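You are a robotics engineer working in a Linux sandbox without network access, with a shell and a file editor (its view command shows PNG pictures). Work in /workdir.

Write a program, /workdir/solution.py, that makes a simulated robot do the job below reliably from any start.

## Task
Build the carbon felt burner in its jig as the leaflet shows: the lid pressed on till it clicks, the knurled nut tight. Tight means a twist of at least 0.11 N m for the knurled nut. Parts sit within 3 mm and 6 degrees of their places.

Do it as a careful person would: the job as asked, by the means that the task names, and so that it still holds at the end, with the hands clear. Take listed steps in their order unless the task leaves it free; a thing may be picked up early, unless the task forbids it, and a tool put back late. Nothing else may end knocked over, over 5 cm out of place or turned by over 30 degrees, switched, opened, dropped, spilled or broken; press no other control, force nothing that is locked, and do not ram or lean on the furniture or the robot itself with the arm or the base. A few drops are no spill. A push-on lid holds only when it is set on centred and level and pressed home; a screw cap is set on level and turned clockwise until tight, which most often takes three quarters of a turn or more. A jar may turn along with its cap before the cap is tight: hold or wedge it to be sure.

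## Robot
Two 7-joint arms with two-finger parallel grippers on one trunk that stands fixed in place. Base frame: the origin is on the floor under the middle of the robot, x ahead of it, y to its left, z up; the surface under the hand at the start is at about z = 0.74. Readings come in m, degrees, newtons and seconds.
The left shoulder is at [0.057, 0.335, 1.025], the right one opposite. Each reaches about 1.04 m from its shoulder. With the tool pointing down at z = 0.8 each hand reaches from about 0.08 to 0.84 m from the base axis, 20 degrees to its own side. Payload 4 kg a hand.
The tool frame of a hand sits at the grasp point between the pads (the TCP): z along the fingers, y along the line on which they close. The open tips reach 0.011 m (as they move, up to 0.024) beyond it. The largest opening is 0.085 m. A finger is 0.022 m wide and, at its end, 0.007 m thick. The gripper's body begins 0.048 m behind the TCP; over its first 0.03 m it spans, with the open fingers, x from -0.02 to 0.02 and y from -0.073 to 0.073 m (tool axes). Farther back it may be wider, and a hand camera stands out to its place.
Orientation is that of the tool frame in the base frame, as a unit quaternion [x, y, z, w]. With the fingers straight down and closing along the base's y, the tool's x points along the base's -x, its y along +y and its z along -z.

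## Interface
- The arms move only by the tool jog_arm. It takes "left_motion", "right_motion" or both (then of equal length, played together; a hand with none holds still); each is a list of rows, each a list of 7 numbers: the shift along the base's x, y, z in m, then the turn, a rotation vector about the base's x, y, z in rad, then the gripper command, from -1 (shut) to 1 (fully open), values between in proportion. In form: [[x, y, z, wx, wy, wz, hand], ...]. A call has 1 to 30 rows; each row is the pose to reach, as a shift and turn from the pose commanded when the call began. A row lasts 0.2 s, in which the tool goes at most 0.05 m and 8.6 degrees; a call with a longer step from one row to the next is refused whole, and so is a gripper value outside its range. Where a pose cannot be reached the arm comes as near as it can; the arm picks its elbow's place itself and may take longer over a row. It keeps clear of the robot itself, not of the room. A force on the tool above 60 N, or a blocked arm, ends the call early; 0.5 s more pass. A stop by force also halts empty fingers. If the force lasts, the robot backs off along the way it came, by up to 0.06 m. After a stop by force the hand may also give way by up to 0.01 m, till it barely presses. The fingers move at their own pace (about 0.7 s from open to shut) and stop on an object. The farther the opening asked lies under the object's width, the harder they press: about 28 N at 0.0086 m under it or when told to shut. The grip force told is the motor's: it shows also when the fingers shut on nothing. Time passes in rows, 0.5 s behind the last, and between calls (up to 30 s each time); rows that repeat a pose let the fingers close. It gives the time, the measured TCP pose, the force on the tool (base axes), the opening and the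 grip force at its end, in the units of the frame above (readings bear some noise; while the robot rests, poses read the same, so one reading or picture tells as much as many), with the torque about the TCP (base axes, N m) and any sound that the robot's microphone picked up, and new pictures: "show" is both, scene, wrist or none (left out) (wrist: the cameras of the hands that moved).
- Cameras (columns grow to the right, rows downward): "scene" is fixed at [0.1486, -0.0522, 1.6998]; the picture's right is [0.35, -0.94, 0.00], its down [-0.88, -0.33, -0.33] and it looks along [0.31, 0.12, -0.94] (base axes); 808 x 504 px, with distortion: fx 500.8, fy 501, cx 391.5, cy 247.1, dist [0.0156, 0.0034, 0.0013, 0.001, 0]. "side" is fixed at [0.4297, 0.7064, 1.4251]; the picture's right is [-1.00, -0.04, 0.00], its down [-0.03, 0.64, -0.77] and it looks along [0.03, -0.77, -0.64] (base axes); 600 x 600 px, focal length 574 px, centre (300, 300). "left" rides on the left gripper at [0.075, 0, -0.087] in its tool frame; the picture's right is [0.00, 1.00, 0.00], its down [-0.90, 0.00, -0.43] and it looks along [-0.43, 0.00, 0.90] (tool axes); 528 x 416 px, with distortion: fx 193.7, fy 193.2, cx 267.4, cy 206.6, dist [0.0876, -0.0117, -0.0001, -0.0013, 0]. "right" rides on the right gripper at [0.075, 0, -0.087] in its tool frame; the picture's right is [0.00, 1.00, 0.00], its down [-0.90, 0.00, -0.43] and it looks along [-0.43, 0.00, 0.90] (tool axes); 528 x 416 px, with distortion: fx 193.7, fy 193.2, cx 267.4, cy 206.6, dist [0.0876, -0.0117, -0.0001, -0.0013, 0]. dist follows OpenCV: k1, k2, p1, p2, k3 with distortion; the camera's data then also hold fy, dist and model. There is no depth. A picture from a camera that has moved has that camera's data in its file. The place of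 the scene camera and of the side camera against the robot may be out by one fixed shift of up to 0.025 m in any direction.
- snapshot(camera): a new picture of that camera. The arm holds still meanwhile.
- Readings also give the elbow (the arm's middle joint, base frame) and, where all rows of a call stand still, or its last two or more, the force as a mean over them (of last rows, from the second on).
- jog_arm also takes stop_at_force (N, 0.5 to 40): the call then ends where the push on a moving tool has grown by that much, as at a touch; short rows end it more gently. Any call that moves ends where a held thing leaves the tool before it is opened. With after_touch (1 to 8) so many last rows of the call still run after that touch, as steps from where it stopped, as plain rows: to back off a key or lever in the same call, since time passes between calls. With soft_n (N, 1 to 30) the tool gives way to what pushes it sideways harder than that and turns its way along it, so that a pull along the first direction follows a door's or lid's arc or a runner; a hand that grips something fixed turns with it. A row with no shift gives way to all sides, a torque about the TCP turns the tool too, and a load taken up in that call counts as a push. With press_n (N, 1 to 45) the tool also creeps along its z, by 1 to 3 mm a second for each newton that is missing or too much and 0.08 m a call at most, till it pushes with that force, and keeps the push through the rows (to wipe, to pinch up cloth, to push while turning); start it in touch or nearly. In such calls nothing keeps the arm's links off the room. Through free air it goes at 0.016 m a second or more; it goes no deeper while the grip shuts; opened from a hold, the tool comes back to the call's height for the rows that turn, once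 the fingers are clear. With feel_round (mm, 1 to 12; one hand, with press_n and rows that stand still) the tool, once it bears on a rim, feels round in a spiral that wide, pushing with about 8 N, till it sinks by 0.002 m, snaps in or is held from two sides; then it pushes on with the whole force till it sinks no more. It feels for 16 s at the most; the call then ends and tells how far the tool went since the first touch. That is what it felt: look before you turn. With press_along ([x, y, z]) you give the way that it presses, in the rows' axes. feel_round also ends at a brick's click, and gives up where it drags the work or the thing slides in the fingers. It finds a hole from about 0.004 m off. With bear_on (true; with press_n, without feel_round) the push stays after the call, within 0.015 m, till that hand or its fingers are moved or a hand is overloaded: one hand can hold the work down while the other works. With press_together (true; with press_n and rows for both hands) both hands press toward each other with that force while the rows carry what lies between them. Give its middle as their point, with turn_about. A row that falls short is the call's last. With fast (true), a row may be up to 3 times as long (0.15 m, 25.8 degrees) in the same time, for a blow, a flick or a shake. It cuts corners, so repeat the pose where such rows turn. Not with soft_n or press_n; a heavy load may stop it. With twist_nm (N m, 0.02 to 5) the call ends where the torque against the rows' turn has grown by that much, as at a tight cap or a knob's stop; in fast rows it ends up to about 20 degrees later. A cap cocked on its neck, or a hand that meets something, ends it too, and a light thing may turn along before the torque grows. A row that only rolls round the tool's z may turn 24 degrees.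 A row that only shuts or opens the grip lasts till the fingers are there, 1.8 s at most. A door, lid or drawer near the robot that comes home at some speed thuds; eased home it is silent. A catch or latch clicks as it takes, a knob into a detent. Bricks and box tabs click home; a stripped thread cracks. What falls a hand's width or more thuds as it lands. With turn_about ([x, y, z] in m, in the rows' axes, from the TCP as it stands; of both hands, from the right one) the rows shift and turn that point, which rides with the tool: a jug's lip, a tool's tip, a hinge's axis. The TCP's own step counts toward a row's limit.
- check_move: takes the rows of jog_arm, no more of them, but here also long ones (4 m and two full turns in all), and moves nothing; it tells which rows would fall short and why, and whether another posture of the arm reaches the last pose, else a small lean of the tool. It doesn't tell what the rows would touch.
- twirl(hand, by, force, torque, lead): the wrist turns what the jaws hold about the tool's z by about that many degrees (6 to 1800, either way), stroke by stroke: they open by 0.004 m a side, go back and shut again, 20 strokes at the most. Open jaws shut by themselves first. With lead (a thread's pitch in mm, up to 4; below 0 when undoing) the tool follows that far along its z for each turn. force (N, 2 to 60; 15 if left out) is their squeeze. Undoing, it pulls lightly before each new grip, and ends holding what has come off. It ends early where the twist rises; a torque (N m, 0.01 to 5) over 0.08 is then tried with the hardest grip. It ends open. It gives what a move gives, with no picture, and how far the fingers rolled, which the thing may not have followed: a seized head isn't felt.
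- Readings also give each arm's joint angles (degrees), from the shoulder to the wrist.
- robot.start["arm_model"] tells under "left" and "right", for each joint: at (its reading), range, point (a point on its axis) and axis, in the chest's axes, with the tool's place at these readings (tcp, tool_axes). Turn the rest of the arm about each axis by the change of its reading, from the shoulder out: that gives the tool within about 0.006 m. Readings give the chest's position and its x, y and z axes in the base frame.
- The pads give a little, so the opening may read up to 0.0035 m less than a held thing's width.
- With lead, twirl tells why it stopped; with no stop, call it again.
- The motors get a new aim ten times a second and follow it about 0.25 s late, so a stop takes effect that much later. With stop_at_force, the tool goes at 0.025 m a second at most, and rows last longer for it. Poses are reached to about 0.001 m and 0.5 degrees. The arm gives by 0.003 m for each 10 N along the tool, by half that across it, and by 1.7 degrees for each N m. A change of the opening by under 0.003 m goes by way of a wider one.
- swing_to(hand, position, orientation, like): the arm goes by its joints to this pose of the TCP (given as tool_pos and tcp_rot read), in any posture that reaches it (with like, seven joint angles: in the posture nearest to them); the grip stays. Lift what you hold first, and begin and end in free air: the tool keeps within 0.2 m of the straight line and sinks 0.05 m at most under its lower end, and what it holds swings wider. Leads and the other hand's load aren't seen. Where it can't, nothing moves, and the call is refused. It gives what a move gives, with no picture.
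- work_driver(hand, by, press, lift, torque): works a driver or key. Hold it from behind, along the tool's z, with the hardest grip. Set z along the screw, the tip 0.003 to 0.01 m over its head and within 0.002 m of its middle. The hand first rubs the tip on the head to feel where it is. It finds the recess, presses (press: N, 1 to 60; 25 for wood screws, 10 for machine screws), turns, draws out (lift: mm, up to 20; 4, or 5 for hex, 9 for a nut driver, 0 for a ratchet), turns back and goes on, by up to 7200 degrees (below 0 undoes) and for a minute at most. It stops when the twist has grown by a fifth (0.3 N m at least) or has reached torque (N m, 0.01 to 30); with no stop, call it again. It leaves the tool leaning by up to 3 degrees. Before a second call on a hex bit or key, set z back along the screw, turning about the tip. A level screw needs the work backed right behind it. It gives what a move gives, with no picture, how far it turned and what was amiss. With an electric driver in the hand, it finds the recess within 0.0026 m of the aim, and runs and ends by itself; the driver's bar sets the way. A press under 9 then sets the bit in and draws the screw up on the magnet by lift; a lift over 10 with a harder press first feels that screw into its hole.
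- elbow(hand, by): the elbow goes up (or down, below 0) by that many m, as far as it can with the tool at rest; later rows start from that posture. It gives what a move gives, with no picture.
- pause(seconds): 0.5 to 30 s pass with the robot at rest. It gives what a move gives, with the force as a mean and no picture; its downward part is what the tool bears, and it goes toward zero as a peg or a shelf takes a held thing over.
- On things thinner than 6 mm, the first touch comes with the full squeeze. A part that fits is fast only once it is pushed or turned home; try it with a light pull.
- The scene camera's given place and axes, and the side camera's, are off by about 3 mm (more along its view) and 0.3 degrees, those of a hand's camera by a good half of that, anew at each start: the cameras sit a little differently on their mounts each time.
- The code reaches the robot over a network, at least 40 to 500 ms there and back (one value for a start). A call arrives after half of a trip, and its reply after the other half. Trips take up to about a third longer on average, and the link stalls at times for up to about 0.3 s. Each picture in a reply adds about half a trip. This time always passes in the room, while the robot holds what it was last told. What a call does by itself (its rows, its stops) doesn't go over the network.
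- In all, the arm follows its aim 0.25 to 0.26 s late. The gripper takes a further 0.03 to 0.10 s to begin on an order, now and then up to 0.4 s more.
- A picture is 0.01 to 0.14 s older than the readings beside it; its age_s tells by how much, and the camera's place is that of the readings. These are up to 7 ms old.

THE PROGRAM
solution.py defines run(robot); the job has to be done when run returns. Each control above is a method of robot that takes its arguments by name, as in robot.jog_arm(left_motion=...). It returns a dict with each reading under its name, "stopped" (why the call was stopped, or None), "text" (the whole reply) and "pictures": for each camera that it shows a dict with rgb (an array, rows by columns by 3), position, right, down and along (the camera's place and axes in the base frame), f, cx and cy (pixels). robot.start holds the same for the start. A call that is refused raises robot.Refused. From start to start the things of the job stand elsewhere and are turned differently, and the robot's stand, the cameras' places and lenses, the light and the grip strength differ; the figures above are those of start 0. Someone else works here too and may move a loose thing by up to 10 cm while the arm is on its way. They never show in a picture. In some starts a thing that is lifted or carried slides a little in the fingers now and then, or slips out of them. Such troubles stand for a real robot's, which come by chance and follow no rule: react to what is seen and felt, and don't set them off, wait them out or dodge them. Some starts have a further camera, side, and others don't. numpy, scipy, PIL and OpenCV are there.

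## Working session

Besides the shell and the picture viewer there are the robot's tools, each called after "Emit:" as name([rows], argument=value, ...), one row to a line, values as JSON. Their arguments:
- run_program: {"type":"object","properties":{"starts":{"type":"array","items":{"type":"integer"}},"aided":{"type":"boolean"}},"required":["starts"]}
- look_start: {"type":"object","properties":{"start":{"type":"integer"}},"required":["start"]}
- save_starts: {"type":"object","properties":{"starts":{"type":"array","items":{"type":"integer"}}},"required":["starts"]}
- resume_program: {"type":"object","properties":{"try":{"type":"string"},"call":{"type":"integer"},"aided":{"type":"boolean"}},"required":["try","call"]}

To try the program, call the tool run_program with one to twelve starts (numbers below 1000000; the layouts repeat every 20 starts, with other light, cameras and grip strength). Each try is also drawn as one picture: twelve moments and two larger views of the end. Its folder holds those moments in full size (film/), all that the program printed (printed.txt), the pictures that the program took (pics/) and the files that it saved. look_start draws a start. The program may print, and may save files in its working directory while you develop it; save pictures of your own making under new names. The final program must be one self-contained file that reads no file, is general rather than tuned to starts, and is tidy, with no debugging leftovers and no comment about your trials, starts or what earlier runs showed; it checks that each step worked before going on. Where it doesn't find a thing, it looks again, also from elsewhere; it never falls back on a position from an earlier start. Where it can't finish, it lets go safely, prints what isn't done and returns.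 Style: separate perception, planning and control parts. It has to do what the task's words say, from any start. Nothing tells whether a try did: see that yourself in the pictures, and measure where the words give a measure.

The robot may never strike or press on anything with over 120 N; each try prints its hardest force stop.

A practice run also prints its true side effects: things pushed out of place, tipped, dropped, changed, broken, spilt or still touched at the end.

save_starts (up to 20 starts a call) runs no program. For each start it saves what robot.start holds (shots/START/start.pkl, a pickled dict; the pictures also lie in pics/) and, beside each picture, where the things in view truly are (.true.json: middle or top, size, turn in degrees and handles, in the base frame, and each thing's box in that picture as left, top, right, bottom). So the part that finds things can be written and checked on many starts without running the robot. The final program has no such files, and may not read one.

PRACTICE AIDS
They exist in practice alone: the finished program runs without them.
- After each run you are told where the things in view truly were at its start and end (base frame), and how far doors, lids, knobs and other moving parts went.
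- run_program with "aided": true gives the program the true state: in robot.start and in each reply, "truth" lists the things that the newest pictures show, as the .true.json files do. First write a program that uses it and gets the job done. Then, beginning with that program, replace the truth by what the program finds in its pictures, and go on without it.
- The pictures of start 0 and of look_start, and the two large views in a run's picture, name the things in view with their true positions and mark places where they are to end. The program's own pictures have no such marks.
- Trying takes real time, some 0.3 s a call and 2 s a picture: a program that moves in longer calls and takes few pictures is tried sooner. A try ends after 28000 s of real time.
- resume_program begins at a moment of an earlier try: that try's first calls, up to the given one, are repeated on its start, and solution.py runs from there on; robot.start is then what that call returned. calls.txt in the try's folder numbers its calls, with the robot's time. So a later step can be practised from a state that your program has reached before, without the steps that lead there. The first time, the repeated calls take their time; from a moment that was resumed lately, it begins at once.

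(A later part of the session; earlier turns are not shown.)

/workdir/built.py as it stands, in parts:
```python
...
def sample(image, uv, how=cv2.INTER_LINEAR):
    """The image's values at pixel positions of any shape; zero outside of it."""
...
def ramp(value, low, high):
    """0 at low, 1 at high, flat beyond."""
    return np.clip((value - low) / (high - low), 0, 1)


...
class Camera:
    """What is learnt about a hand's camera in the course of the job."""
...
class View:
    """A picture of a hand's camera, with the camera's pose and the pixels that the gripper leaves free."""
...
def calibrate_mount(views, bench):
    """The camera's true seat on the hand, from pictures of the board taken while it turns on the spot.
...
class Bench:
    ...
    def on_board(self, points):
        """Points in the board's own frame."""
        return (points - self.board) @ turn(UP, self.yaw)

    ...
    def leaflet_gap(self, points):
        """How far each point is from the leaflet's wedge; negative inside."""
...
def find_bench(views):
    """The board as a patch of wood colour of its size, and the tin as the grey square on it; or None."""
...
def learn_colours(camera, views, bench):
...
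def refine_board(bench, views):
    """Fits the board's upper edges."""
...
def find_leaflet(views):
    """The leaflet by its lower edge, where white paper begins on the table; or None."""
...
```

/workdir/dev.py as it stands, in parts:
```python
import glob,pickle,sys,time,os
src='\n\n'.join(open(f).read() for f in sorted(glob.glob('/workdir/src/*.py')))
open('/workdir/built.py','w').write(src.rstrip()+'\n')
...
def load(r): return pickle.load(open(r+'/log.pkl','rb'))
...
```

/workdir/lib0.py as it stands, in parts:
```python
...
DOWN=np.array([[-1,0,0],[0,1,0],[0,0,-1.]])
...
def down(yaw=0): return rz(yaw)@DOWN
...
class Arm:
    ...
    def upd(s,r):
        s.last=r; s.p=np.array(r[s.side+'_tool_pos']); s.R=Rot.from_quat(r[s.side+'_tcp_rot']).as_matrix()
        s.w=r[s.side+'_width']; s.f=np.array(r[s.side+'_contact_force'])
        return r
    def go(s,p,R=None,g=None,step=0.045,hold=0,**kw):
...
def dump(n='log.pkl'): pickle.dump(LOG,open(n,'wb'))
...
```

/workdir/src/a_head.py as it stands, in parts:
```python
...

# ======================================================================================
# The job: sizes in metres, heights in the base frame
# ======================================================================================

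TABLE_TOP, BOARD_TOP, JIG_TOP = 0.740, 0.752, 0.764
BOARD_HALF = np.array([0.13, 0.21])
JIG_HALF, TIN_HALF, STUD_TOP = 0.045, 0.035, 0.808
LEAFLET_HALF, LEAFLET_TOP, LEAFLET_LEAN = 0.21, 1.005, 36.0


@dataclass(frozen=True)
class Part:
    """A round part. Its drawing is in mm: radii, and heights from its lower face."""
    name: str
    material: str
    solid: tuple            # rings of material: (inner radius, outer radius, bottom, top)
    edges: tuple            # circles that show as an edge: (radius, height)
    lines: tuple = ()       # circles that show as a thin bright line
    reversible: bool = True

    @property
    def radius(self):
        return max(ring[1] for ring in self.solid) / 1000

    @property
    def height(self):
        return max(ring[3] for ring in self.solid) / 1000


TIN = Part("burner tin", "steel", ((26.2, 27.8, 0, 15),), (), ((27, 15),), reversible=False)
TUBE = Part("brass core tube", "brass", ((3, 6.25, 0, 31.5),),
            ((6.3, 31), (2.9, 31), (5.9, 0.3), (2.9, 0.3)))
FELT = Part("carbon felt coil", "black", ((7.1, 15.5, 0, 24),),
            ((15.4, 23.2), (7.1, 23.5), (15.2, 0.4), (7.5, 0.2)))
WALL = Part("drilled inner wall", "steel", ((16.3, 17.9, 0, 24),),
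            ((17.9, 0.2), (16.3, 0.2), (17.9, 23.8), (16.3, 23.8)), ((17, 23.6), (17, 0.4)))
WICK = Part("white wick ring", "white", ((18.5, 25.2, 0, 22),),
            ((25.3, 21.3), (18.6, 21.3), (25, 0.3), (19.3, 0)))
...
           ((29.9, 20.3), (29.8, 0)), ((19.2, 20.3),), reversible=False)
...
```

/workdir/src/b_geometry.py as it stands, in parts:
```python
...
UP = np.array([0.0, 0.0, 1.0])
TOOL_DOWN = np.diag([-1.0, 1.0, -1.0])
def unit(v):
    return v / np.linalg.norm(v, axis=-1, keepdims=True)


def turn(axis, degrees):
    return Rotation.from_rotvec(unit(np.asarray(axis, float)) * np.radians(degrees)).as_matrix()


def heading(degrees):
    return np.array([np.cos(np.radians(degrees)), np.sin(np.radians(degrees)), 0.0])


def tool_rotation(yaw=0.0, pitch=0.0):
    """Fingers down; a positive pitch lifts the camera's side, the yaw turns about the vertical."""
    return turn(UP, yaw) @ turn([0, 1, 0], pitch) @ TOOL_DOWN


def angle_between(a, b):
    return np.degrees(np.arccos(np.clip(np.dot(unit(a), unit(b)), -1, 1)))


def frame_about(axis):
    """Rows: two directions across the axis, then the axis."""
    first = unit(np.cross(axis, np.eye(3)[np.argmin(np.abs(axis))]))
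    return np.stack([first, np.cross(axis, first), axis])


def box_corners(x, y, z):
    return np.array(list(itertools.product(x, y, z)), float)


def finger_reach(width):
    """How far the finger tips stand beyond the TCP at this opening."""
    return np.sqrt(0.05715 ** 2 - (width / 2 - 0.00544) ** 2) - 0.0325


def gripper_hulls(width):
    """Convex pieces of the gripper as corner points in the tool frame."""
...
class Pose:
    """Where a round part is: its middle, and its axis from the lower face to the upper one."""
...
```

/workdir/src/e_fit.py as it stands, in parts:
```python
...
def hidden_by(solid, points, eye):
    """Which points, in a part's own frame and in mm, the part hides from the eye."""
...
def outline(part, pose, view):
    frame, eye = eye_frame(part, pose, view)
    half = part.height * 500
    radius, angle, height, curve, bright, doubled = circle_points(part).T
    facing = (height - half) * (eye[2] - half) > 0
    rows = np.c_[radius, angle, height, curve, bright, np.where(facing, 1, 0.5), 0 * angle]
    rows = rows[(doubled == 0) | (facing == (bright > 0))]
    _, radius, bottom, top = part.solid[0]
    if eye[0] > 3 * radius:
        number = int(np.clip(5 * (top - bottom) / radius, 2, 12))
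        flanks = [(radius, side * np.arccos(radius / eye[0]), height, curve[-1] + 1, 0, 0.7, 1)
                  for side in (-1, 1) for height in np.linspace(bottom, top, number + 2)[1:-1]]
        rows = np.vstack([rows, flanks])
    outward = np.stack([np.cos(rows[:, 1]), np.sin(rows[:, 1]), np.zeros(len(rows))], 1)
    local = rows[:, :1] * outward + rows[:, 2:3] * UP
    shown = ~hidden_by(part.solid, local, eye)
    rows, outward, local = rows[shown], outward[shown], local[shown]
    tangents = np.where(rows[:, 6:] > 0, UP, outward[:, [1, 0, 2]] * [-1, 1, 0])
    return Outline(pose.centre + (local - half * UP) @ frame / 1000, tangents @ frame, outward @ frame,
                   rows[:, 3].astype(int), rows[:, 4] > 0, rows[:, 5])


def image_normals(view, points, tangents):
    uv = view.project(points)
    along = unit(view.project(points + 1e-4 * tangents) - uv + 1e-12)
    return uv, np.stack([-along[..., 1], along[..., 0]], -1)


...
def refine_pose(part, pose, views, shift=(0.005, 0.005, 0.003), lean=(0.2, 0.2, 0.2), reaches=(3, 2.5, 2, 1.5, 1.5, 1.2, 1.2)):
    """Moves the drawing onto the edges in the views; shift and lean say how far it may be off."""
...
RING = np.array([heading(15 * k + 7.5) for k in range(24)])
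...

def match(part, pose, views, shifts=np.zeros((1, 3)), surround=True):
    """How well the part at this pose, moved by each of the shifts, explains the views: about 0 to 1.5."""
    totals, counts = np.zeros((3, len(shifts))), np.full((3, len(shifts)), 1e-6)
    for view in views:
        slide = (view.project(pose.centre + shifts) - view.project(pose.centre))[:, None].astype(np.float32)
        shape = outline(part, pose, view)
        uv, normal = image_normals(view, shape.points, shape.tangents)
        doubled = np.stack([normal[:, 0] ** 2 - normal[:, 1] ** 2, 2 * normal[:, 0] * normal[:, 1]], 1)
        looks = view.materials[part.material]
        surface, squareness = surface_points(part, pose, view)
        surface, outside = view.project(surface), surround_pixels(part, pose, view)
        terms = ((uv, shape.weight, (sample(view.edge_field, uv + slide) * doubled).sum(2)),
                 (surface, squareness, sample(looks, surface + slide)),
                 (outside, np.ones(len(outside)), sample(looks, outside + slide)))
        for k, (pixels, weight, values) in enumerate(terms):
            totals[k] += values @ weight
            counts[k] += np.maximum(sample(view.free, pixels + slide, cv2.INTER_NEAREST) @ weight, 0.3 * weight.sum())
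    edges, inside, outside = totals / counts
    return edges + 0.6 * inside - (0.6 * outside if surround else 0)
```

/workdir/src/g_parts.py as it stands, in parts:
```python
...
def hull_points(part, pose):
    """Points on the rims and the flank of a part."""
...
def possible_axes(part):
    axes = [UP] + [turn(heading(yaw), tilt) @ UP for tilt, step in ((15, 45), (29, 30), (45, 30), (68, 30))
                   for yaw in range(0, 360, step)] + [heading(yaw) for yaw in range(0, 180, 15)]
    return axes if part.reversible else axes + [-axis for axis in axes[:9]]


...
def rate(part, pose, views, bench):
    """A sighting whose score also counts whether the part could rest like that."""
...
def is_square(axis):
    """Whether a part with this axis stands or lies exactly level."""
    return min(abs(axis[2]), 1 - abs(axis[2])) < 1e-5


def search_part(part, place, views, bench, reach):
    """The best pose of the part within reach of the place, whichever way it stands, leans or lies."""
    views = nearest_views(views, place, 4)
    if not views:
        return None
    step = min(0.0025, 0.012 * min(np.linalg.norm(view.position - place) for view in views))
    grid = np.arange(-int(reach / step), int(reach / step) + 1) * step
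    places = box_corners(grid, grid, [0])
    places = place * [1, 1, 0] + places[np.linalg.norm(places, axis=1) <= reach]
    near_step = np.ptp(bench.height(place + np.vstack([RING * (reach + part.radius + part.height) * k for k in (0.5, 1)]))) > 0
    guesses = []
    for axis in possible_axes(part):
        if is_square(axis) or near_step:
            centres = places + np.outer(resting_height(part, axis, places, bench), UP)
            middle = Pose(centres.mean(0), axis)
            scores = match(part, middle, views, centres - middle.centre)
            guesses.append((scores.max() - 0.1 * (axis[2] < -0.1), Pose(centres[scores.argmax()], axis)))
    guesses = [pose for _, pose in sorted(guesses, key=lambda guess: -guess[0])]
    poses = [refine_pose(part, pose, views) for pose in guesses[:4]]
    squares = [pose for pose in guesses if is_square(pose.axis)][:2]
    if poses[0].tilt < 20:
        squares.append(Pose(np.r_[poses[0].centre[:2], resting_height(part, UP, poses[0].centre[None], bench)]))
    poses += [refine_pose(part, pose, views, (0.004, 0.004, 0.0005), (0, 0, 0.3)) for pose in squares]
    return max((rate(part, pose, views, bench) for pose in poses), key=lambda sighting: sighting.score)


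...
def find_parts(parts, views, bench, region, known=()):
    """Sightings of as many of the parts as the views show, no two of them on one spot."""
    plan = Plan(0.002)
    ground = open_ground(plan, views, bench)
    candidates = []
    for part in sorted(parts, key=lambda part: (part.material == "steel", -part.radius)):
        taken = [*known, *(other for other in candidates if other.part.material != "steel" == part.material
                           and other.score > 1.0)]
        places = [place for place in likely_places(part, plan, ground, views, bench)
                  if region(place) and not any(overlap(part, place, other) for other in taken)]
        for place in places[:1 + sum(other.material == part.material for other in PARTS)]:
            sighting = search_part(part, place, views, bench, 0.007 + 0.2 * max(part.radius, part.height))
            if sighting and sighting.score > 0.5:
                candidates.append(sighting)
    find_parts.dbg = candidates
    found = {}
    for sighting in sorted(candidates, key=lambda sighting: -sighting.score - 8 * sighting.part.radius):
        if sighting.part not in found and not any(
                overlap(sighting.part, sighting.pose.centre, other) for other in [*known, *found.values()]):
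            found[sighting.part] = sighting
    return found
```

View /workdir/v/a.png

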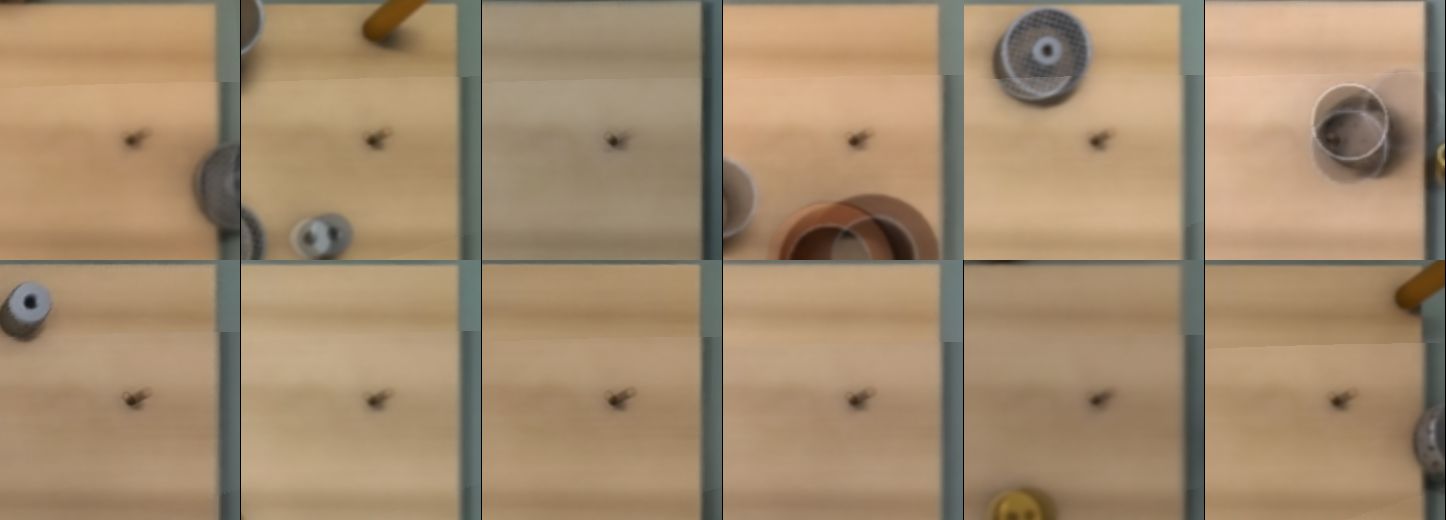

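View /workdir/start0/pics/000_side.png

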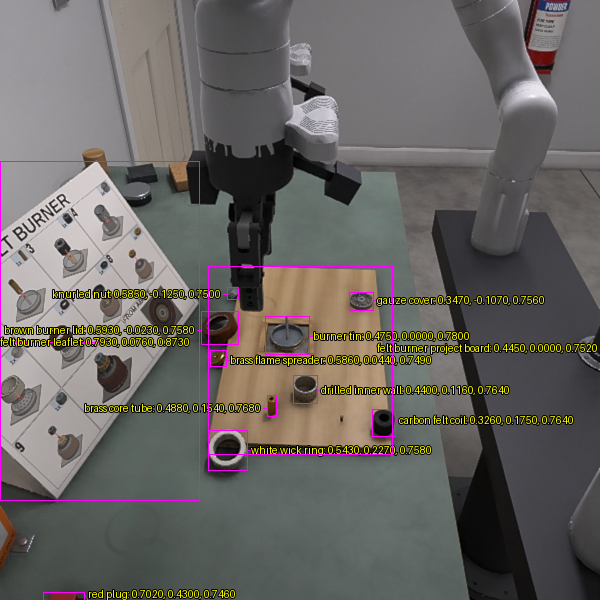

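```bash
cd /workdir && python3 - <<'EOF'
import pickle
s=pickle.load(open('shots/0/start.pkl','rb'))
for j in s['arm_model']['left']['joints'] if 'joints' in s['arm_model']['left'] else [s['arm_model']['left']]: print(j)
print(s.keys())
EOF
cat > solution.py <<'EOF'
import sys; sys.path.insert(0,'/workdir')
from lib0 import *
def run(robot):
    L=Arm(robot,'left')
    L.upd(robot.swing_to(hand='left',position=[0.40,0.38,1.10],orientation=Rot.from_matrix(down(20)).as_quat().tolist(),like=[-50,25,-70,90,25,85,140]))
    for rows in ([[0,-.2,-.2,0,0,0,1],[0.1,-.2,-.25,0,0,1,1]],[[0,-.2,-.2,0,0,0,1],[0.6,-.2,-.25,0,0,0,1]],[[0,-.2,-.2,0,0,0,1],[-0.2,-.1,-.3,0,0,0,1]],[[0,-.2,-.2,0,0,-1.5,1],[0,-.2,-.2,0,0,-3,1]]):
        r=robot.check_move(left_motion=rows); print({k:v for k,v in r.items() if k not in('pictures',)})
    p=np.array([0.45,0.2,0.88]); L.go(p,down(0),hold=2)
    for k in range(3): print('trim',np.round((L.p-p)*1e3,2)); L.go(p,down(0),hold=2)
    for dz,st in ((-0.004,0.002),(-0.03,0.002),(0.03,0.01),(-0.03,0.004),(0.004,.002),(-0.004,.001),(0.03,.03)):
        p=L.p+[0,0,dz]; L.go(p,down(0),step=st,hold=2); print(dz,st,np.round((L.p-p)*1e3,2),np.round(np.degrees(Rot.from_matrix(L.R@DOWN.T).as_rotvec()),2),L.f)
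    for k in range(3):
        L.upd(robot.pause(seconds=1)); print('rest',np.round((L.p-p)*1e3,2),L.f)
    for k in range(3):
        L.go(L.p,L.R,hold=1); print('hold',np.round((L.p-p)*1e3,2),L.f)
    r=L.go(L.p+[0,0,-.005],down(0),step=.002,soft_n=2,stop_at_force=5); print(r['text'])
EOF
```

```text
{'at': [-28.85, 30.31, -68.43, 78.48, 28.01, 89.44, 143.13], 'range': [[-175.0, 175.0], [-126.0, 126.0], [-175.0, 175.0], [2.0, 145.0], [-175.0, 175.0], [-117.0, 117.0], [-175.0, 175.0]], 'point': [[0.06, 0.33, -0.1284], [0.0574, 0.3347, 0.0], [0.1473, 0.3915, 0.1816], [0.2369, 0.4382, 0.3662], [0.4004, 0.3088, 0.3673], [0.4851, 0.2452, 0.3663], [0.4851, 0.245, 0.1988]], 'axis': [[0.0, 0.0, -1.0], [-0.4826, 0.8759, 0.0], [0.442, 0.2435, 0.8633], [0.5257, 0.7095, -0.4693], [0.8004, -0.5993, -0.0094], [0.5994, 0.8005, 0.0004], [0.0005, 0.0001, -1.0]], 'slides': [False, False, False, False, False, False, False], 'tcp': [0.4852, 0.245, 0.0568], 'tool_axes': [[-1.0, -0.0007, -0.0005], [-0.0007, 1.0, 0.0001], [0.0005, 0.0001, -1.0]]}
dict_keys(['stopped', 'text', 'time', 'left_tool_pos', 'left_tcp_rot', 'left_contact_force', 'left_torque', 'left_width', 'left_grasp_force', 'left_joint angles', 'left_elbow', 'right_tool_pos', 'right_tcp_rot', 'right_contact_force', 'right_torque', 'right_width', 'right_grasp_force', 'right_joint angles', 'right_elbow', 'chest position', 'chest axes', 'pictures', 'arm_model'])
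```

Emit:
run_program(starts=[18], aided=true)

```text
start 18: the program ran to its end; ended at 33 s after 23 calls; force stops 0; side effects: none; picture: runs/009_start18/film.png
truly, at the start (base frame, m): brass core tube middle [0.501, 0.006, 0.768], turned 18.0 degrees; carbon felt coil middle [0.467, 0.3, 0.752], turned 148.0 degrees; drilled inner wall middle [0.378, 0.177, 0.764], turned -86.0 degrees; white wick ring middle [0.292, 0.189, 0.763], turned -166.0 degrees; gauze cover middle [0.271, 0.068, 0.756], turned -145.0 degrees; brass flame spreader middle [0.393, -0.037, 0.757], turned -156.0 degrees; brown burner lid middle [0.453, -0.137, 0.762], turned 121.0 degrees; knurled nut middle [0.57, 0.129, 0.746], turned 177.0 degrees; burner tin middle [0.425, 0.05, 0.78], turned -90.0 degrees; felt burner leaflet middle [0.742, -0.014, 0.873], turned -90.0 degrees; felt burner project board middle [0.395, 0.05, 0.752], turned -90.0 degrees; red lead middle [0.534, 0.51, 0.743]; red plug middle [0.652, 0.48, 0.746], turned -90.0 degrees; red plug middle [0.652, 0.54, 0.746], turned -90.0 degrees; yellow match box middle [0.845, -0.325, 0.748], turned -75.0 degrees
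truly, at the end (base frame, m): brass core tube middle [0.501, 0.006, 0.768], turned 18.0 degrees; carbon felt coil middle [0.467, 0.3, 0.752], turned 148.0 degrees; drilled inner wall middle [0.378, 0.177, 0.764], turned -86.0 degrees; white wick ring middle [0.292, 0.189, 0.763], turned -166.0 degrees; gauze cover middle [0.271, 0.068, 0.756], turned -145.0 degrees; brass flame spreader middle [0.393, -0.037, 0.757], turned -156.0 degrees; brown burner lid middle [0.453, -0.137, 0.762], turned 121.0 degrees; knurled nut middle [0.57, 0.129, 0.746], turned 177.0 degrees; burner tin middle [0.425, 0.05, 0.78], turned -90.0 degrees; felt burner project board middle [0.395, 0.05, 0.752], turned -90.0 degrees; felt burner leaflet middle [0.742, -0.014, 0.873], turned -90.0 degrees; red lead middle [0.534, 0.51, 0.743]; red plug middle [0.652, 0.48, 0.746], turned -90.0 degrees; red plug middle [0.652, 0.54, 0.746], turned -90.0 degrees; yellow match box middle [0.845, -0.325, 0.748], turned -75.0 degrees
 [0.02, 0.019, 0.012], 'yaw': 177.0, 'tilt': 0, 'foot_top_z': [0.74, 0.752]}, {'name': 'felt burner leaflet', 'centre': [0.742, -0.014, 0.873], 'size': [0.42, 0.193, 0.265], 'yaw': -90.0, 'tilt': 0, 'foot_top_z': [0.74, 1.005]}, {'name': 'burner tin', 'centre': [0.425, 0.05, 0.78], 'size': [0.07, 0.07, 0.056], 'yaw': -90.0, 'tilt': 0, 'foot_top_z': [0.752, 0.808]}, {'name': 'felt burner project board', 'centre': [0.395, 0.05, 0.752], 'size': [0.42, 0.26, 0.024], 'yaw': -90.0, 'tilt': 0, 'foot_top_z': [0.74, 0.764]}, {'name': 'red lead', 'centre': [0.534, 0.51, 0.743], 'corners': [[0.46, 0.534, 0.742], [0.458, 0.491, 0.742], [0.631, 0.48, 0.746], [0.631, 0.54, 0.746]], 'top_z': 0.747}, {'name': 'red plug', 'centre': [0.652, 0.48, 0.746], 'size': [0.013, 0.013, 0.046], 'yaw':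 -90.0, 'tilt': 90, 'foot_top_z': [0.74, 0.753]}, {'name': 'yellow match box', 'centre': [0.845, -0.325, 0.748], 'size': [0.056, 0.038, 0.017], 'yaw': -75.0, 'tilt': 0, 'foot_top_z': [0.74, 0.757]}]}
trim [-0.9  1.3 -1.4]
trim [1.5 0.3 0.9]
trim [-0.5 -0.5  0.8]
-0.004 0.002 [0.1 0.  0.2] [ 0.34 -0.23  0.  ] [-0.4 -0.8  0.7]
-0.03 0.002 [-0.7  0.5  0.7] [-0.11  0.    0.11] [ 0.1  0.  -0.1]
0.03 0.01 [ 1.  -0.5 -1.3] [-0.11 -0.11  0.11] [0.5 0.2 0.2]
-0.03 0.004 [ 0.1 -0.3  1. ] [-0.11  0.46  0.  ] [ 0.9  0.3 -0.5]
0.004 0.002 [ 0.5  0.1 -1. ] [ 0.34 -0.11  0.  ] [ 0.  -0.1  0.8]
-0.004 0.001 [-0.3 -0.7  0.8] [-0.11  0.    0.  ] [-0.4 -0.1  0.1]
0.03 0.03 [0.  0.4 0.3] [-0.11  0.    0.11] [ 0.2  0.  -0.2]
rest [-0.1  0.4  0.2] [ 0.1 -0.4  0. ]
rest [-0.1  0.4  0.2] [ 0.1 -0.3 -0.1]
rest [-0.1  0.4  0.2] [ 0.2 -0.7  0.8]
hold [-0.1  0.4  0.2] [-0.4  0.1 -0.8]
hold [-0.1  0.4  0.2] [ 0.  -0.4 -0.4]
hold [-0.1  0.4  0.2] [ 0.1 -0.2 -0.5]
time: 33.1
left_tool_pos: [0.4502, 0.1989, 0.8712]
left_tcp_rot: [0.0, 1.0, -0.001, 0.0]
left_contact_force: [0.6, -0.1, 0.4]
left_torque: [-0.01, 0.02, 0.02]
left_width: 0.0851
left_grasp_force: 0.1
left_joint angles: [-18.7, 39.9, -57.3, 106.7, 40.2, 56.4, 123.5]
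left_elbow: [0.3097, 0.4238, 1.3496]
right_tool_pos: [0.509, -0.1906, 1.0152]
right_tcp_rot: [0.0, 1.0, 0.0, 0.0]
right_contact_force: [-0.6, -0.1, -0.8]
right_torque: [-0.02, -0.01, 0.01]
right_width: 0.0852
right_grasp_force: 0.0
right_joint angles: [-13.2, 32.0, -51.1, 81.2, 24.9, 78.6, 141.5]
right_elbow: [0.274, -0.3884, 1.3839]
left joints allow a turn about the tool's z of: [80.0, -360.0]
chest position: [0.0, -0.0002, 1.0247]
chest axes: [[1.0, 0.0, 0.0], [0.0, 1.0, 0.0], [0.0, 0.0, 1.0]]
```

```bash
cd /workdir && head -4 runs/009_start18/printed.txt | sed "s/'truth'.*//" | cut -c1-900; python3 - <<'EOF'
import pickle
L=pickle.load(open('/workdir/runs/006_start18/log.pkl','rb'))
for l in L[-3:]: print(l['tag'],l['read']['text'][:200].replace('\n',' / '))
EOF
tail -c 1500 runs/006_start18/printed.txt
```

```text
{'stopped': None, 'text': 'every row is in reach', 'every row is in reach': '', 
{'stopped': None, 'text': 'left hand would fall short: row 2 (row 2: joint 4 at its end (1 is at the shoulder); short by 0.239 m and 0.0 degrees; no clear posture reaches the last pose from here)', 'left hand would fall short': 'row 2 (row 2: joint 4 at its end (1 is at the shoulder); short by 0.239 m and 0.0 degrees; no clear posture reaches the last pose from here)', 
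{'stopped': None, 'text': 'left hand would fall short: row 2 (row 2: joint 4 at its end (1 is at the shoulder); short by 0.065 m and 0.0 degrees; no clear posture reaches the last pose from here; it does with the tool turned by [6.0, 14.0, 0.0] degrees about the base axes)', 'left hand would fall short': 'row 2 (row 2: joint 4 at its end (1 is at the shoulder); short by 0.065 m and 0.0 degrees; no clear posture reaches the last pose from here; it does with the tool turned by [6.0, 14.0, 0.0] degrees about the base axes)', 
{'stopped': None, 'text': 'left hand would fall short: row 2 (row 2: joint 6, 7 at its end (1 is at the shoulder); short by 0.002 m and 54.0 degrees; another posture of the arm reaches the last pose)', 'left hand would fall short': 'row 2 (row 2: joint 6, 7 at its end (1 is at the shoulder); short by 0.002 m and 54.0 degrees; another posture of the arm reaches the last pose)', 
after knurled nut time: 418.4 / left_tool_pos: [0.4854, 0.049, 0.8492] / left_tcp_rot: [-0.002, 1.0, 0.0, 0.002] / left_contact_force: [0.0, -0.2, 0.3] / left_mean force: [0.49, 0.12, -0.16] / left_torque: [-0.04, 0.02, -0.02] / l
after knurled nut time: 422.4 / left_tool_pos: [0.4742, 0.0488, 0.8316] / left_tcp_rot: [0.002, 0.939, -0.001, 0.344] / left_contact_force: [0.1, 0.1, 0.1] / left_mean force: [0.14, -0.38, -1.01] / left_torque: [0.0, 0.01, -0.02
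after knurled nut time: 426.7 / left_tool_pos: [0.4491, 0.007, 0.8321] / left_tcp_rot: [0.47, 0.814, -0.17, 0.297] / left_contact_force: [0.1, 0.3, -0.2] / left_mean force: [0.29, 0.13, -0.49] / left_torque: [0.0, -0.01, -0.01] / 
.4 tq=[-0.02, -0.01, 0.0] t=235.9 ["stopped in row 4 (left hand): the force on the tool changed by as much as was asked; the commanded pose now lies on the row's line, as far along as the tool got"]
bottom at 0.8061 left p=[0.4239 0.0495 0.8331] rv=[0.11 0.23 0.  ] w=0.0191 f=[-0.4  0.5  3.7] gf=28.0 tq=[-0.02, 0.02, -0.02] t=237.5 []
bottom at 0.8048 left p=[0.4253 0.049  0.8318] rv=[ -0.72  -1.08 179.77] w=0.0291 f=[-0.4  0.2 -0.2] gf=0.0 tq=[0.01, 0.0, 0.0] t=297.8 ['fingers rolled: 900.0', 'strokes: 6']
[{'name': 'knurled nut', 'centre': [0.425, 0.05, 0.81], 'size': [0.02, 0.019, 0.012], 'yaw': 0.0, 'tilt': 0, 'foot_top_z': [0.804, 0.816]}]
bottom at 0.805 left p=[0.4257 0.049  0.832 ] rv=[ -1.44  -0.18 179.76] w=0.0291 f=[1.3 0.3 0.9] gf=0.0 tq=[0.01, -0.01, -0.02] t=367.6 ['fingers rolled: 900.0', 'strokes: 6']
[{'name': 'knurled nut', 'centre': [0.425, 0.05, 0.808], 'size': [0.02, 0.019, 0.012], 'yaw': -179.0, 'tilt': 0, 'foot_top_z': [0.802, 0.814]}]
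bottom at 0.8049 left p=[0.4247 0.0501 0.8319] rv=[  0.57  -1.15 -17.13] w=0.0291 f=[-0.2  0.   0.5] gf=0.1 tq=[0.02, 0.0, 0.03] t=413.8 ['fingers rolled: 373.0', 'strokes: 5', 'stopped: the twist at the wrist rose to the torque asked for']
[{'name': 'knurled nut', 'centre': [0.425, 0.05, 0.807], 'size': [0.02, 0.019, 0.012], 'yaw': 162.0, 'tilt': 0, 'foot_top_z': [0.801, 0.813]}]
[{'name': 'knurled nut', 'centre': [0.425, 0.05, 0.807], 'size': [0.02, 0.019, 0.012], 'yaw': 162.0, 'tilt': 0, 'foot_top_z': [0.801, 0.813]}]
```

```bash
cd /workdir && cat > solution.py <<'EOF'
import sys; sys.path.insert(0,'/workdir')
from lib0 import *
np.set_printoptions(precision=1,suppress=True,linewidth=250)
def run(robot):
    L=Arm(robot,'left')
    L.upd(robot.swing_to(hand='left',position=[0.45,0.2,0.9],orientation=Rot.from_matrix(down(0)).as_quat().tolist(),like=[-18,40,-57,106,40,56,123]))
    cmd=np.array([0.45,0.2,0.9]); print('swing',(L.p-cmd)*1e3)
    def seq(name,ds,n=1,hold=0):
        nonlocal cmd; E=[]
        for d in ds:
            d=np.array(d)/1e3; rows=[list(map(float,d*(i+1)/n))+[0,0,0,1] for i in range(n)]
            L.upd(robot.jog_arm(left_motion=rows+[rows[-1]]*hold)); cmd=cmd+d; E.append((L.p-cmd)*1e3)
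        E=np.array(E); print(name); print(E.T)
    seq('z -0.1',[[0,0,-.1]]*12)
    seq('z -0.5',[[0,0,-.5]]*16)
    seq('z -2',[[0,0,-2]]*12)
    seq('x +-0.3',[[.3,0,0],[-.3,0,0]]*6)
    seq('x +0.3',[[.3,0,0]]*10)
    seq('z +-5, 3 rows',[[0,0,5],[0,0,-5]]*7,3,1)
    seq('y +-40',[[0,40,0],[0,-40,0]]*6,2,1)
    seq('z -3 in 15 rows',[[0,0,-3]]*6,15,0)
EOF
```

```text
(no output)
```

Emit:
run_program(starts=[18], aided=true)

```text
start 18: the program ran to its end; ended at 104 s after 95 calls; force stops 0; side effects: none; picture: runs/010_start18/film.png
truly, at the start (base frame, m): brass core tube middle [0.501, 0.006, 0.768], turned 18.0 degrees; carbon felt coil middle [0.467, 0.3, 0.752], turned 148.0 degrees; drilled inner wall middle [0.378, 0.177, 0.764], turned -86.0 degrees; white wick ring middle [0.292, 0.189, 0.763], turned -166.0 degrees; gauze cover middle [0.271, 0.068, 0.756], turned -145.0 degrees; brass flame spreader middle [0.393, -0.037, 0.757], turned -156.0 degrees; brown burner lid middle [0.453, -0.137, 0.762], turned 121.0 degrees; knurled nut middle [0.57, 0.129, 0.746], turned 177.0 degrees; burner tin middle [0.425, 0.05, 0.78], turned -90.0 degrees; felt burner leaflet middle [0.742, -0.014, 0.873], turned -90.0 degrees; felt burner project board middle [0.395, 0.05, 0.752], turned -90.0 degrees; red lead middle [0.534, 0.51, 0.743]; red plug middle [0.652, 0.48, 0.746], turned -90.0 degrees; red plug middle [0.652, 0.54, 0.746], turned -90.0 degrees; yellow match box middle [0.845, -0.325, 0.748], turned -75.0 degrees
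truly, at the end (base frame, m): brass core tube middle [0.501, 0.006, 0.768], turned 18.0 degrees; carbon felt coil middle [0.467, 0.3, 0.752], turned 148.0 degrees; drilled inner wall middle [0.378, 0.177, 0.764], turned -86.0 degrees; white wick ring middle [0.292, 0.189, 0.763], turned -166.0 degrees; gauze cover middle [0.271, 0.068, 0.756], turned -145.0 degrees; brass flame spreader middle [0.393, -0.037, 0.757], turned -156.0 degrees; brown burner lid middle [0.453, -0.137, 0.762], turned 121.0 degrees; knurled nut middle [0.57, 0.129, 0.746], turned 177.0 degrees; burner tin middle [0.425, 0.05, 0.78], turned -90.0 degrees; felt burner project board middle [0.395, 0.05, 0.752], turned -90.0 degrees; red lead middle [0.534, 0.51, 0.743]; felt burner leaflet middle [0.742, -0.014, 0.873], turned -90.0 degrees; red plug middle [0.652, 0.48, 0.746], turned -90.0 degrees; red plug middle [0.652, 0.54, 0.746], turned -90.0 degrees; yellow match box middle [0.845, -0.325, 0.748], turned -75.0 degrees
swing [-0.2 -0.1 -0.3]
z -0.1
[[-0.2  1.  -0.1 -0.1 -0.1 -0.1 -0.1 -0.1 -0.1  0.7  0.7  0.8]
 [-0.2  1.1  0.1  0.2  0.2 -0.1 -0.1 -0.1 -0.1 -0.1  0.  -0.1]
 [ 0.   0.3  0.3  0.4  0.5 -0.4 -0.2 -0.1 -0.  -0.   0.1  0.2]]
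z -0.5
[[-0.1 -0.1  0.   1.   1.   1.   0.9 -0.1  0.  -0.1 -0.1 -1.3 -1.1 -1.4 -0.1  0. ]
 [ 0.3  0.3  0.3 -0.1  0.1  0.1  0.1  0.1  0.2  0.1  0.1  0.2  0.2  0.2  0.1  0.1]
 [-0.3  0.3 -0.5 -0.9 -0.3  0.3 -0.5 -1.  -0.2  0.2  0.7  0.1  0.8 -0.   1.   0.2]]
z -2
[[-0.5 -0.2 -0.8 -0.7 -0.6 -0.5  0.5 -0.6  0.4  0.3  0.3  0.4]
 [ 0.   0.3  0.3  0.5  0.3  0.6  0.3  0.2  0.1  0.1 -0.3 -0.4]
 [-0.1  0.6  0.2 -0.  -0.1  0.6  0.5  0.3 -0.   1.3  0.5  1.3]]
x +-0.3
[[ 1.1  0.4  0.2  0.8 -0.1  0.2 -1.   0.6  0.6  0.8  0.5  0.8]
 [-0.4 -0.3 -0.3  1.  -0.3 -0.3 -0.1  0.8  1.   1.   1.   1. ]
 [ 0.4  0.3  0.4  0.4 -0.7 -0.6 -0.6 -0.7  0.5  0.4  0.4  0.4]]
x +0.3
[[ 0.5  0.2 -0.1 -0.4  0.3 -0.1 -0.4  0.3 -0.1  0.8]
 [ 1.   1.   1.   1.   0.5  0.6  0.6  0.5 -0.5  0.6]
 [ 0.4  0.4  0.4  0.4  0.3  0.3  0.3  0.4  0.3  0.3]]
z +-5, 3 rows
[[ 0.4  0.4 -0.1 -0.5 -0.1 -0.1 -0.   0.3  0.1  0.6 -0.3  0.2  0.9  0.3]
 [ 0.4  0.4  1.4  0.6 -0.4  0.7  0.2 -0.7 -0.3 -0.3  0.7  0.2 -0.3 -0.2]
 [-0.6  0.5  0.7 -0.5 -0.2  0.9  1.2  0.4 -0.1 -0.5  0.1 -0.4 -0.6  0.6]]
y +-40
[[-0.1 -1.3 -0.9  0.3 -1.1 -0.5 -0.2 -0.4 -2.  -1.1 -0.7  0.2]
 [-0.1  0.6 -1.3 -0.7 -0.4 -1.4 -1.5 -3.  -1.1  1.  -0.7  0.7]
 [ 0.6  1.3 -0.3 -0.6  0.1 -1.7 -0.6 -0.9 -0.   1.3 -0.3  0.9]]
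z -3 in 15 rows
[[-1.8 -0.3  0.3  0.6 -0.7 -0.6]
 [ 0.  -0.2  0.  -0.1  0.   0. ]
 [-0.6 -0.2 -0.5  0.1 -0.4 -0.6]]
```

```bash
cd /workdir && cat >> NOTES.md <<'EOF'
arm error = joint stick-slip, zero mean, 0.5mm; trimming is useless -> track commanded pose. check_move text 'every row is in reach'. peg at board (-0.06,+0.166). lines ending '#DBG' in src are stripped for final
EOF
python3 - <<'EOF'
s=open('src/a_head.py').read()
i=s.index('@dataclass(frozen=True)\nclass Part')
s=s[:i].rstrip()+'''
PEG_ON_BOARD = np.array([-0.060, 0.166, 0.0])
NUT_PITCH_MM, NUT_TIGHT, NUT_TWIST = 0.8, 0.11, 0.16


@dataclass(frozen=True)
class Part:
    """A round part. Its drawing is in mm: radii, and heights from its lower face."""
    name: str
    material: str
    solid: tuple            # rings of material: (inner radius, outer radius, bottom, top)
    edges: tuple            # circles that show as an edge: (radius, height)
    lines: tuple = ()       # circles that show as a thin bright line
    cover: tuple = ()       # rings of other parts that hide some of it
    reversible: bool = True
    grip: float = 0.0       # how far below its top the finger tips go
    entry: float = 0.0      # the height of its lower face when it meets the burner
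    seat: float = 0.0       # and when it is home

    @property
    def radius(self):
        return max(ring[1] for ring in self.solid) / 1000

    @property
    def height(self):
        return max(ring[3] for ring in self.solid) / 1000


TIN = Part("burner tin", "steel", ((26.2, 27.8, 0, 15),), (), ((27, 15),), reversible=False, seat=BOARD_TOP)
TUBE = Part("brass core tube", "brass", ((3, 6.25, 0, 31.5),),
            ((6.3, 31), (2.9, 31), (5.9, 0.3), (2.9, 0.3)), grip=0.012, entry=STUD_TOP, seat=0.756)
FELT = Part("carbon felt coil", "black", ((7.1, 15.5, 0, 24),),
            ((15.4, 23.2), (7.1, 23.5), (15.2, 0.4), (7.5, 0.2)), grip=0.009, entry=0.7875, seat=0.756)
WALL = Part("drilled inner wall", "steel", ((16.3, 18, 0, 24),),
            ((17.9, 0.2), (16.3, 0.2), (17.9, 23.8), (16.3, 23.8)), ((17, 23.6), (17, 0.4)),
            grip=0.009, entry=0.780, seat=0.756)
WICK = Part("white wick ring", "white", ((18.5, 25.2, 0, 22),),
            ((25.3, 21.3), (18.6, 21.3), (25, 0.3), (19.3, 0)), grip=0.008, entry=0.780, seat=0.756)
LID = Part("brown burner lid", "brown", ((28.5, 30, 0, 21), (19, 30, 18.5, 21)),
           ((29.9, 20.3), (29.8, 0)), ((19.2, 20.3),), reversible=False, grip=0.011, entry=0.768, seat=0.761)
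GAUZE = Part("gauze cover", "steel", ((19.8, 21.4, 0, 9), (3, 21.4, 6, 9)),
             ((6.8, 9), (2.7, 9), (21.4, 0)), ((20.6, 9),), reversible=False, grip=0.006, entry=0.803, seat=0.782)
SPREADER = Part("brass flame spreader", "brass", ((3, 13.8, 3, 10), (3, 10, 0, 4)),
                ((13.9, 10), (3.1, 10), (13.7, 3), (10, 0)), reversible=False, grip=0.006, entry=STUD_TOP, seat=0.791)
NUT = Part("knurled nut", "steel", ((3, 9.6, 0, 12),),
           ((9.7, 11.6), (3, 11.6), (9.5, 0.3), (3, 0.3)), grip=0.009, entry=STUD_TOP, seat=0.801)
PARTS = (TUBE, FELT, WALL, WICK, LID, GAUZE, SPREADER, NUT)     # in the leaflet's order
'''
open('src/a_head.py','w').write(s)
s=open('src/e_fit.py').read()
s=s.replace("hidden_by(part.solid, local, eye)","hidden_by(part.solid + part.cover, local, eye)")
s=s.replace("def match(part, pose, views, shifts=np.zeros((1, 3)), surround=True):","def match(part, pose, views, shifts=np.zeros((1, 3))):")
s=s.replace("edges + 0.6 * inside - (0.6 * outside if surround else 0)","edges + 0.6 * (inside - outside)")
open('src/e_fit.py','w').write(s)
s=open('src/b_geometry.py').read()
s=s.replace('''    @property
    def tilt(self):
        return angle_between(self.axis, UP)
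''','''    @property
    def tilt(self):
        return angle_between(self.axis, UP)

    def seen_from(self, position, rotation):
        """The same pose in the frame of a tool."""
        return Pose((self.centre - position) @ rotation, self.axis @ rotation)

    def carried_by(self, position, rotation):
        """A pose in the frame of a tool, in the base frame."""
        return Pose(position + rotation @ self.centre, rotation @ self.axis)
''')
open('src/b_geometry.py','w').write(s)
s=open('src/g_parts.py').read()
s=s.replace('''    guesses = []
    for axis in possible_axes(part):
        if is_square(axis) or near_step:
''','''    guesses = []
    for axis in possible_axes(part):
        if is_square(axis) or near_step:
''').replace('''            guesses.append((scores.max() - 0.1 * (axis[2] < -0.1), Pose(centres[scores.argmax()], axis)))
''','''            guesses.append((scores.max() - 0.1 * (axis[2] < -0.1), Pose(centres[scores.argmax()], axis)))
            if len(guesses) == 1 and scores.max() > 0.95:
                plain = rate(part, refine_pose(part, guesses[0][1], views, *LEVEL), views, bench)
                if plain.score > 1.05 and refine_pose(part, plain.pose, views).tilt < 3:
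                    return plain
''').replace("refine_pose(part, pose, views, (0.004, 0.004, 0.0005), (0, 0, 0.3))","refine_pose(part, pose, views, *LEVEL)")
s=s.replace('''@dataclass
class Sighting''','''LEVEL = (0.004, 0.004, 0.0005), (0, 0, 0.3)     # the play of a part that stands or lies level


@dataclass
class Sighting''')
s=s.replace("    find_parts.dbg = candidates\n","")
s=s.replace('''        taken = [*known, *(other for other in candidates if other.part.material != "steel" == part.material
                           and other.score > 1.0)]
''','''        taken = [*known, *(other for other in candidates
                           if other.score > (1.0 if other.part.material != part.material else 1.15))]
''').replace('''                candidates.append(sighting)
''','''                candidates.append(sighting)
                if sighting.score > 1.2:
                    break
''')
s+='''

# ======================================================================================
# Perception: parts in the hand and in the burner
# ======================================================================================

def seated_pose(part, axis_foot):
    return Pose(axis_foot * [1, 1, 0] + (part.seat + part.height / 2) * UP)


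def upper_drawing(part):
    """The drawing of a part of which only the top shows."""
    high = part.height * 1000 - 2
    return replace(part, edges=tuple(edge for edge in part.edges if edge[1] > high),
                   lines=tuple(line for line in part.lines if line[1] > high),
                   solid=tuple((inner, outer, max(bottom, high), top)
                               for inner, outer, bottom, top in part.solid if top > high))


def edge_match(part, pose, views, shifts):
    return match_terms(part, pose, views, shifts)[0]


def measure_tin(bench, views, built=()):
    """The foot of the tin's axis from its rim, which the parts built in so far partly hide."""
    cover = tuple((inner, outer, bottom + 1000 * (part.seat - BOARD_TOP), top + 1000 * (part.seat - BOARD_TOP))
                  for part in built for inner, outer, bottom, top in part.solid)
    drawing, pose = replace(TIN, cover=cover), seated_pose(TIN, bench.tin)
    if not built:
        grid = np.arange(-0.008, 0.0081, 0.0005)
        shifts = box_corners(grid, grid, [0])
        pose = Pose(pose.centre + shifts[line_brightness(drawing, pose, views, shifts).argmax()])
    pose = refine_pose(drawing, pose, views, (0.001, 0.001, 0.0005), (0, 0, 0), (2, 1.5, 1.2, 1.2))
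    return pose.centre * [1, 1, 0]


def line_brightness(part, pose, views, shifts):
    """How well the part's bright lines, moved by each of the shifts, lie on bright lines of the views."""
    total = np.zeros(len(shifts))
    for view in views:
        shape = outline(part, pose, view)
        uv, normal = image_normals(view, shape.points[shape.bright] + shifts[:, None], shape.tangents[shape.bright])
        middle, left, right = (sample(view.blue, uv + k * normal) for k in (0, -2, 2))
        total += np.tanh((middle - np.maximum(left, right)) / 0.1).clip(0).mean(1)
    return total


def measure_in_burner(part, bench, views):
    """A sighting of the part's top, at or above its seat."""
    drawing, seated = upper_drawing(part), seated_pose(part, bench.tin)
    grid = np.arange(-0.003, 0.0031, 0.00075)
    shifts = box_corners(grid, grid, np.arange(-0.001, part.entry - part.seat + 0.002, 0.001))
    scores = match(drawing, seated, views, shifts)
    starts = [seated, Pose(seated.centre + shifts[scores.argmax()])]
    poses = [refine_pose(drawing, start, views, (0.002, 0.002, 0.002), (0.1, 0.1, 0.1), (2.5, 2, 1.5, 1.2, 1.2))
             for start in starts]
    return max((Sighting(part, pose, match(drawing, pose, views)[0]) for pose in poses), key=lambda s: s.score)


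def measure_in_hand(part, expected, view, depth_play):
    """A sighting of the held part, given and returned in the tool's frame."""
    rotation, position = view.tool_rotation, view.tool_position
    pose = expected.carried_by(position, rotation)
    shifts = np.outer(np.arange(-0.005, 0.0051, 0.0005), rotation[:, 0])
    pose = Pose(pose.centre + shifts[match(part, pose, [view], shifts).argmax()], pose.axis)
    pose = refine_pose(part, pose, [view], (0.002, 0.002, depth_play), (0, 0, 0), (2.5, 2, 1.5, 1.2, 1.2))
    return Sighting(part, pose.seen_from(position, rotation), match(part, pose, [view])[0])
'''
s=s.replace('''def edge_match(part, pose, views, shifts):
    return match_terms(part, pose, views, shifts)[0]


''','')
open('src/g_parts.py','w').write(s)
EOF
cat > src/h_plan.py <<'EOF'
# ======================================================================================
# Planning
# ======================================================================================

SIDES = {"left": 1, "right": -1}
TRAVEL_HEIGHT = 0.865       # of the TCP: the fingers and what they hold pass over everything on the board
SPARE_OPENING = 0.014


def box_gap(points, half):
    beyond = abs(points) - half
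    return np.linalg.norm(np.maximum(beyond, 0), axis=-1) + np.minimum(beyond.max(-1), 0)


def cylinder_gap(points, pose, radius, height):
    along = (points - pose.centre) @ pose.axis
    across = np.sqrt(np.maximum(((points - pose.centre) ** 2).sum(-1) - along ** 2, 0))
    return box_gap(np.stack([across, along], -1), (radius, height / 2))


def box_surface(x, y, z, spacing):
    lines = [np.linspace(low, high, int(abs(high - low) / spacing) + 2) for low, high in (x, y, z)]
    points = box_corners(*lines)
    return points[((points == points.min(0)) | (points == points.max(0))).any(1)]


@lru_cache(maxsize=None)
def finger_tips(width):
    """Points on the last stretch of both fingers, in the tool frame."""
    tip, half = finger_reach(width), width / 2
    return np.vstack([box_surface((-0.011, 0.011), (side * half, side * (half + 0.0075)), (tip - 0.02, tip), 0.0076)
                      for side in (-1, 1)])


@lru_cache(maxsize=None)
def hand_points(width):
    """Points on the whole hand with its camera and wrist, in the tool frame."""
    mix = np.linspace(0, 1, 4)[:, None, None, None]
    linkage = [(mix * hull[:, None] + (1 - mix) * hull).reshape(-1, 3) for hull in gripper_hulls(width)]
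    body = [box_surface((-0.04, 0.04), (-0.04, 0.04), (-0.14, -0.08), 0.02),
            box_surface((0.04, 0.102), (-0.025, 0.025), (-0.125, -0.078), 0.015),
            box_surface((-0.047, 0.085), (-0.047, 0.047), (-0.33, -0.145), 0.03)]
    linkage = np.unique(np.round(np.vstack(linkage) / 0.002), axis=0) * 0.002
    return np.vstack([linkage[linkage[:, 2] < finger_reach(width) - 0.02]] + body)


@dataclass
class Room:
    """All that the hands have to keep clear of."""
    bench: Bench
    loose: dict = field(default_factory=dict)       # part -> its last sighting
    built: list = field(default_factory=list)

    def gap(self, points, but=None):
        """How far each point is from the nearest thing, but for one loose part."""
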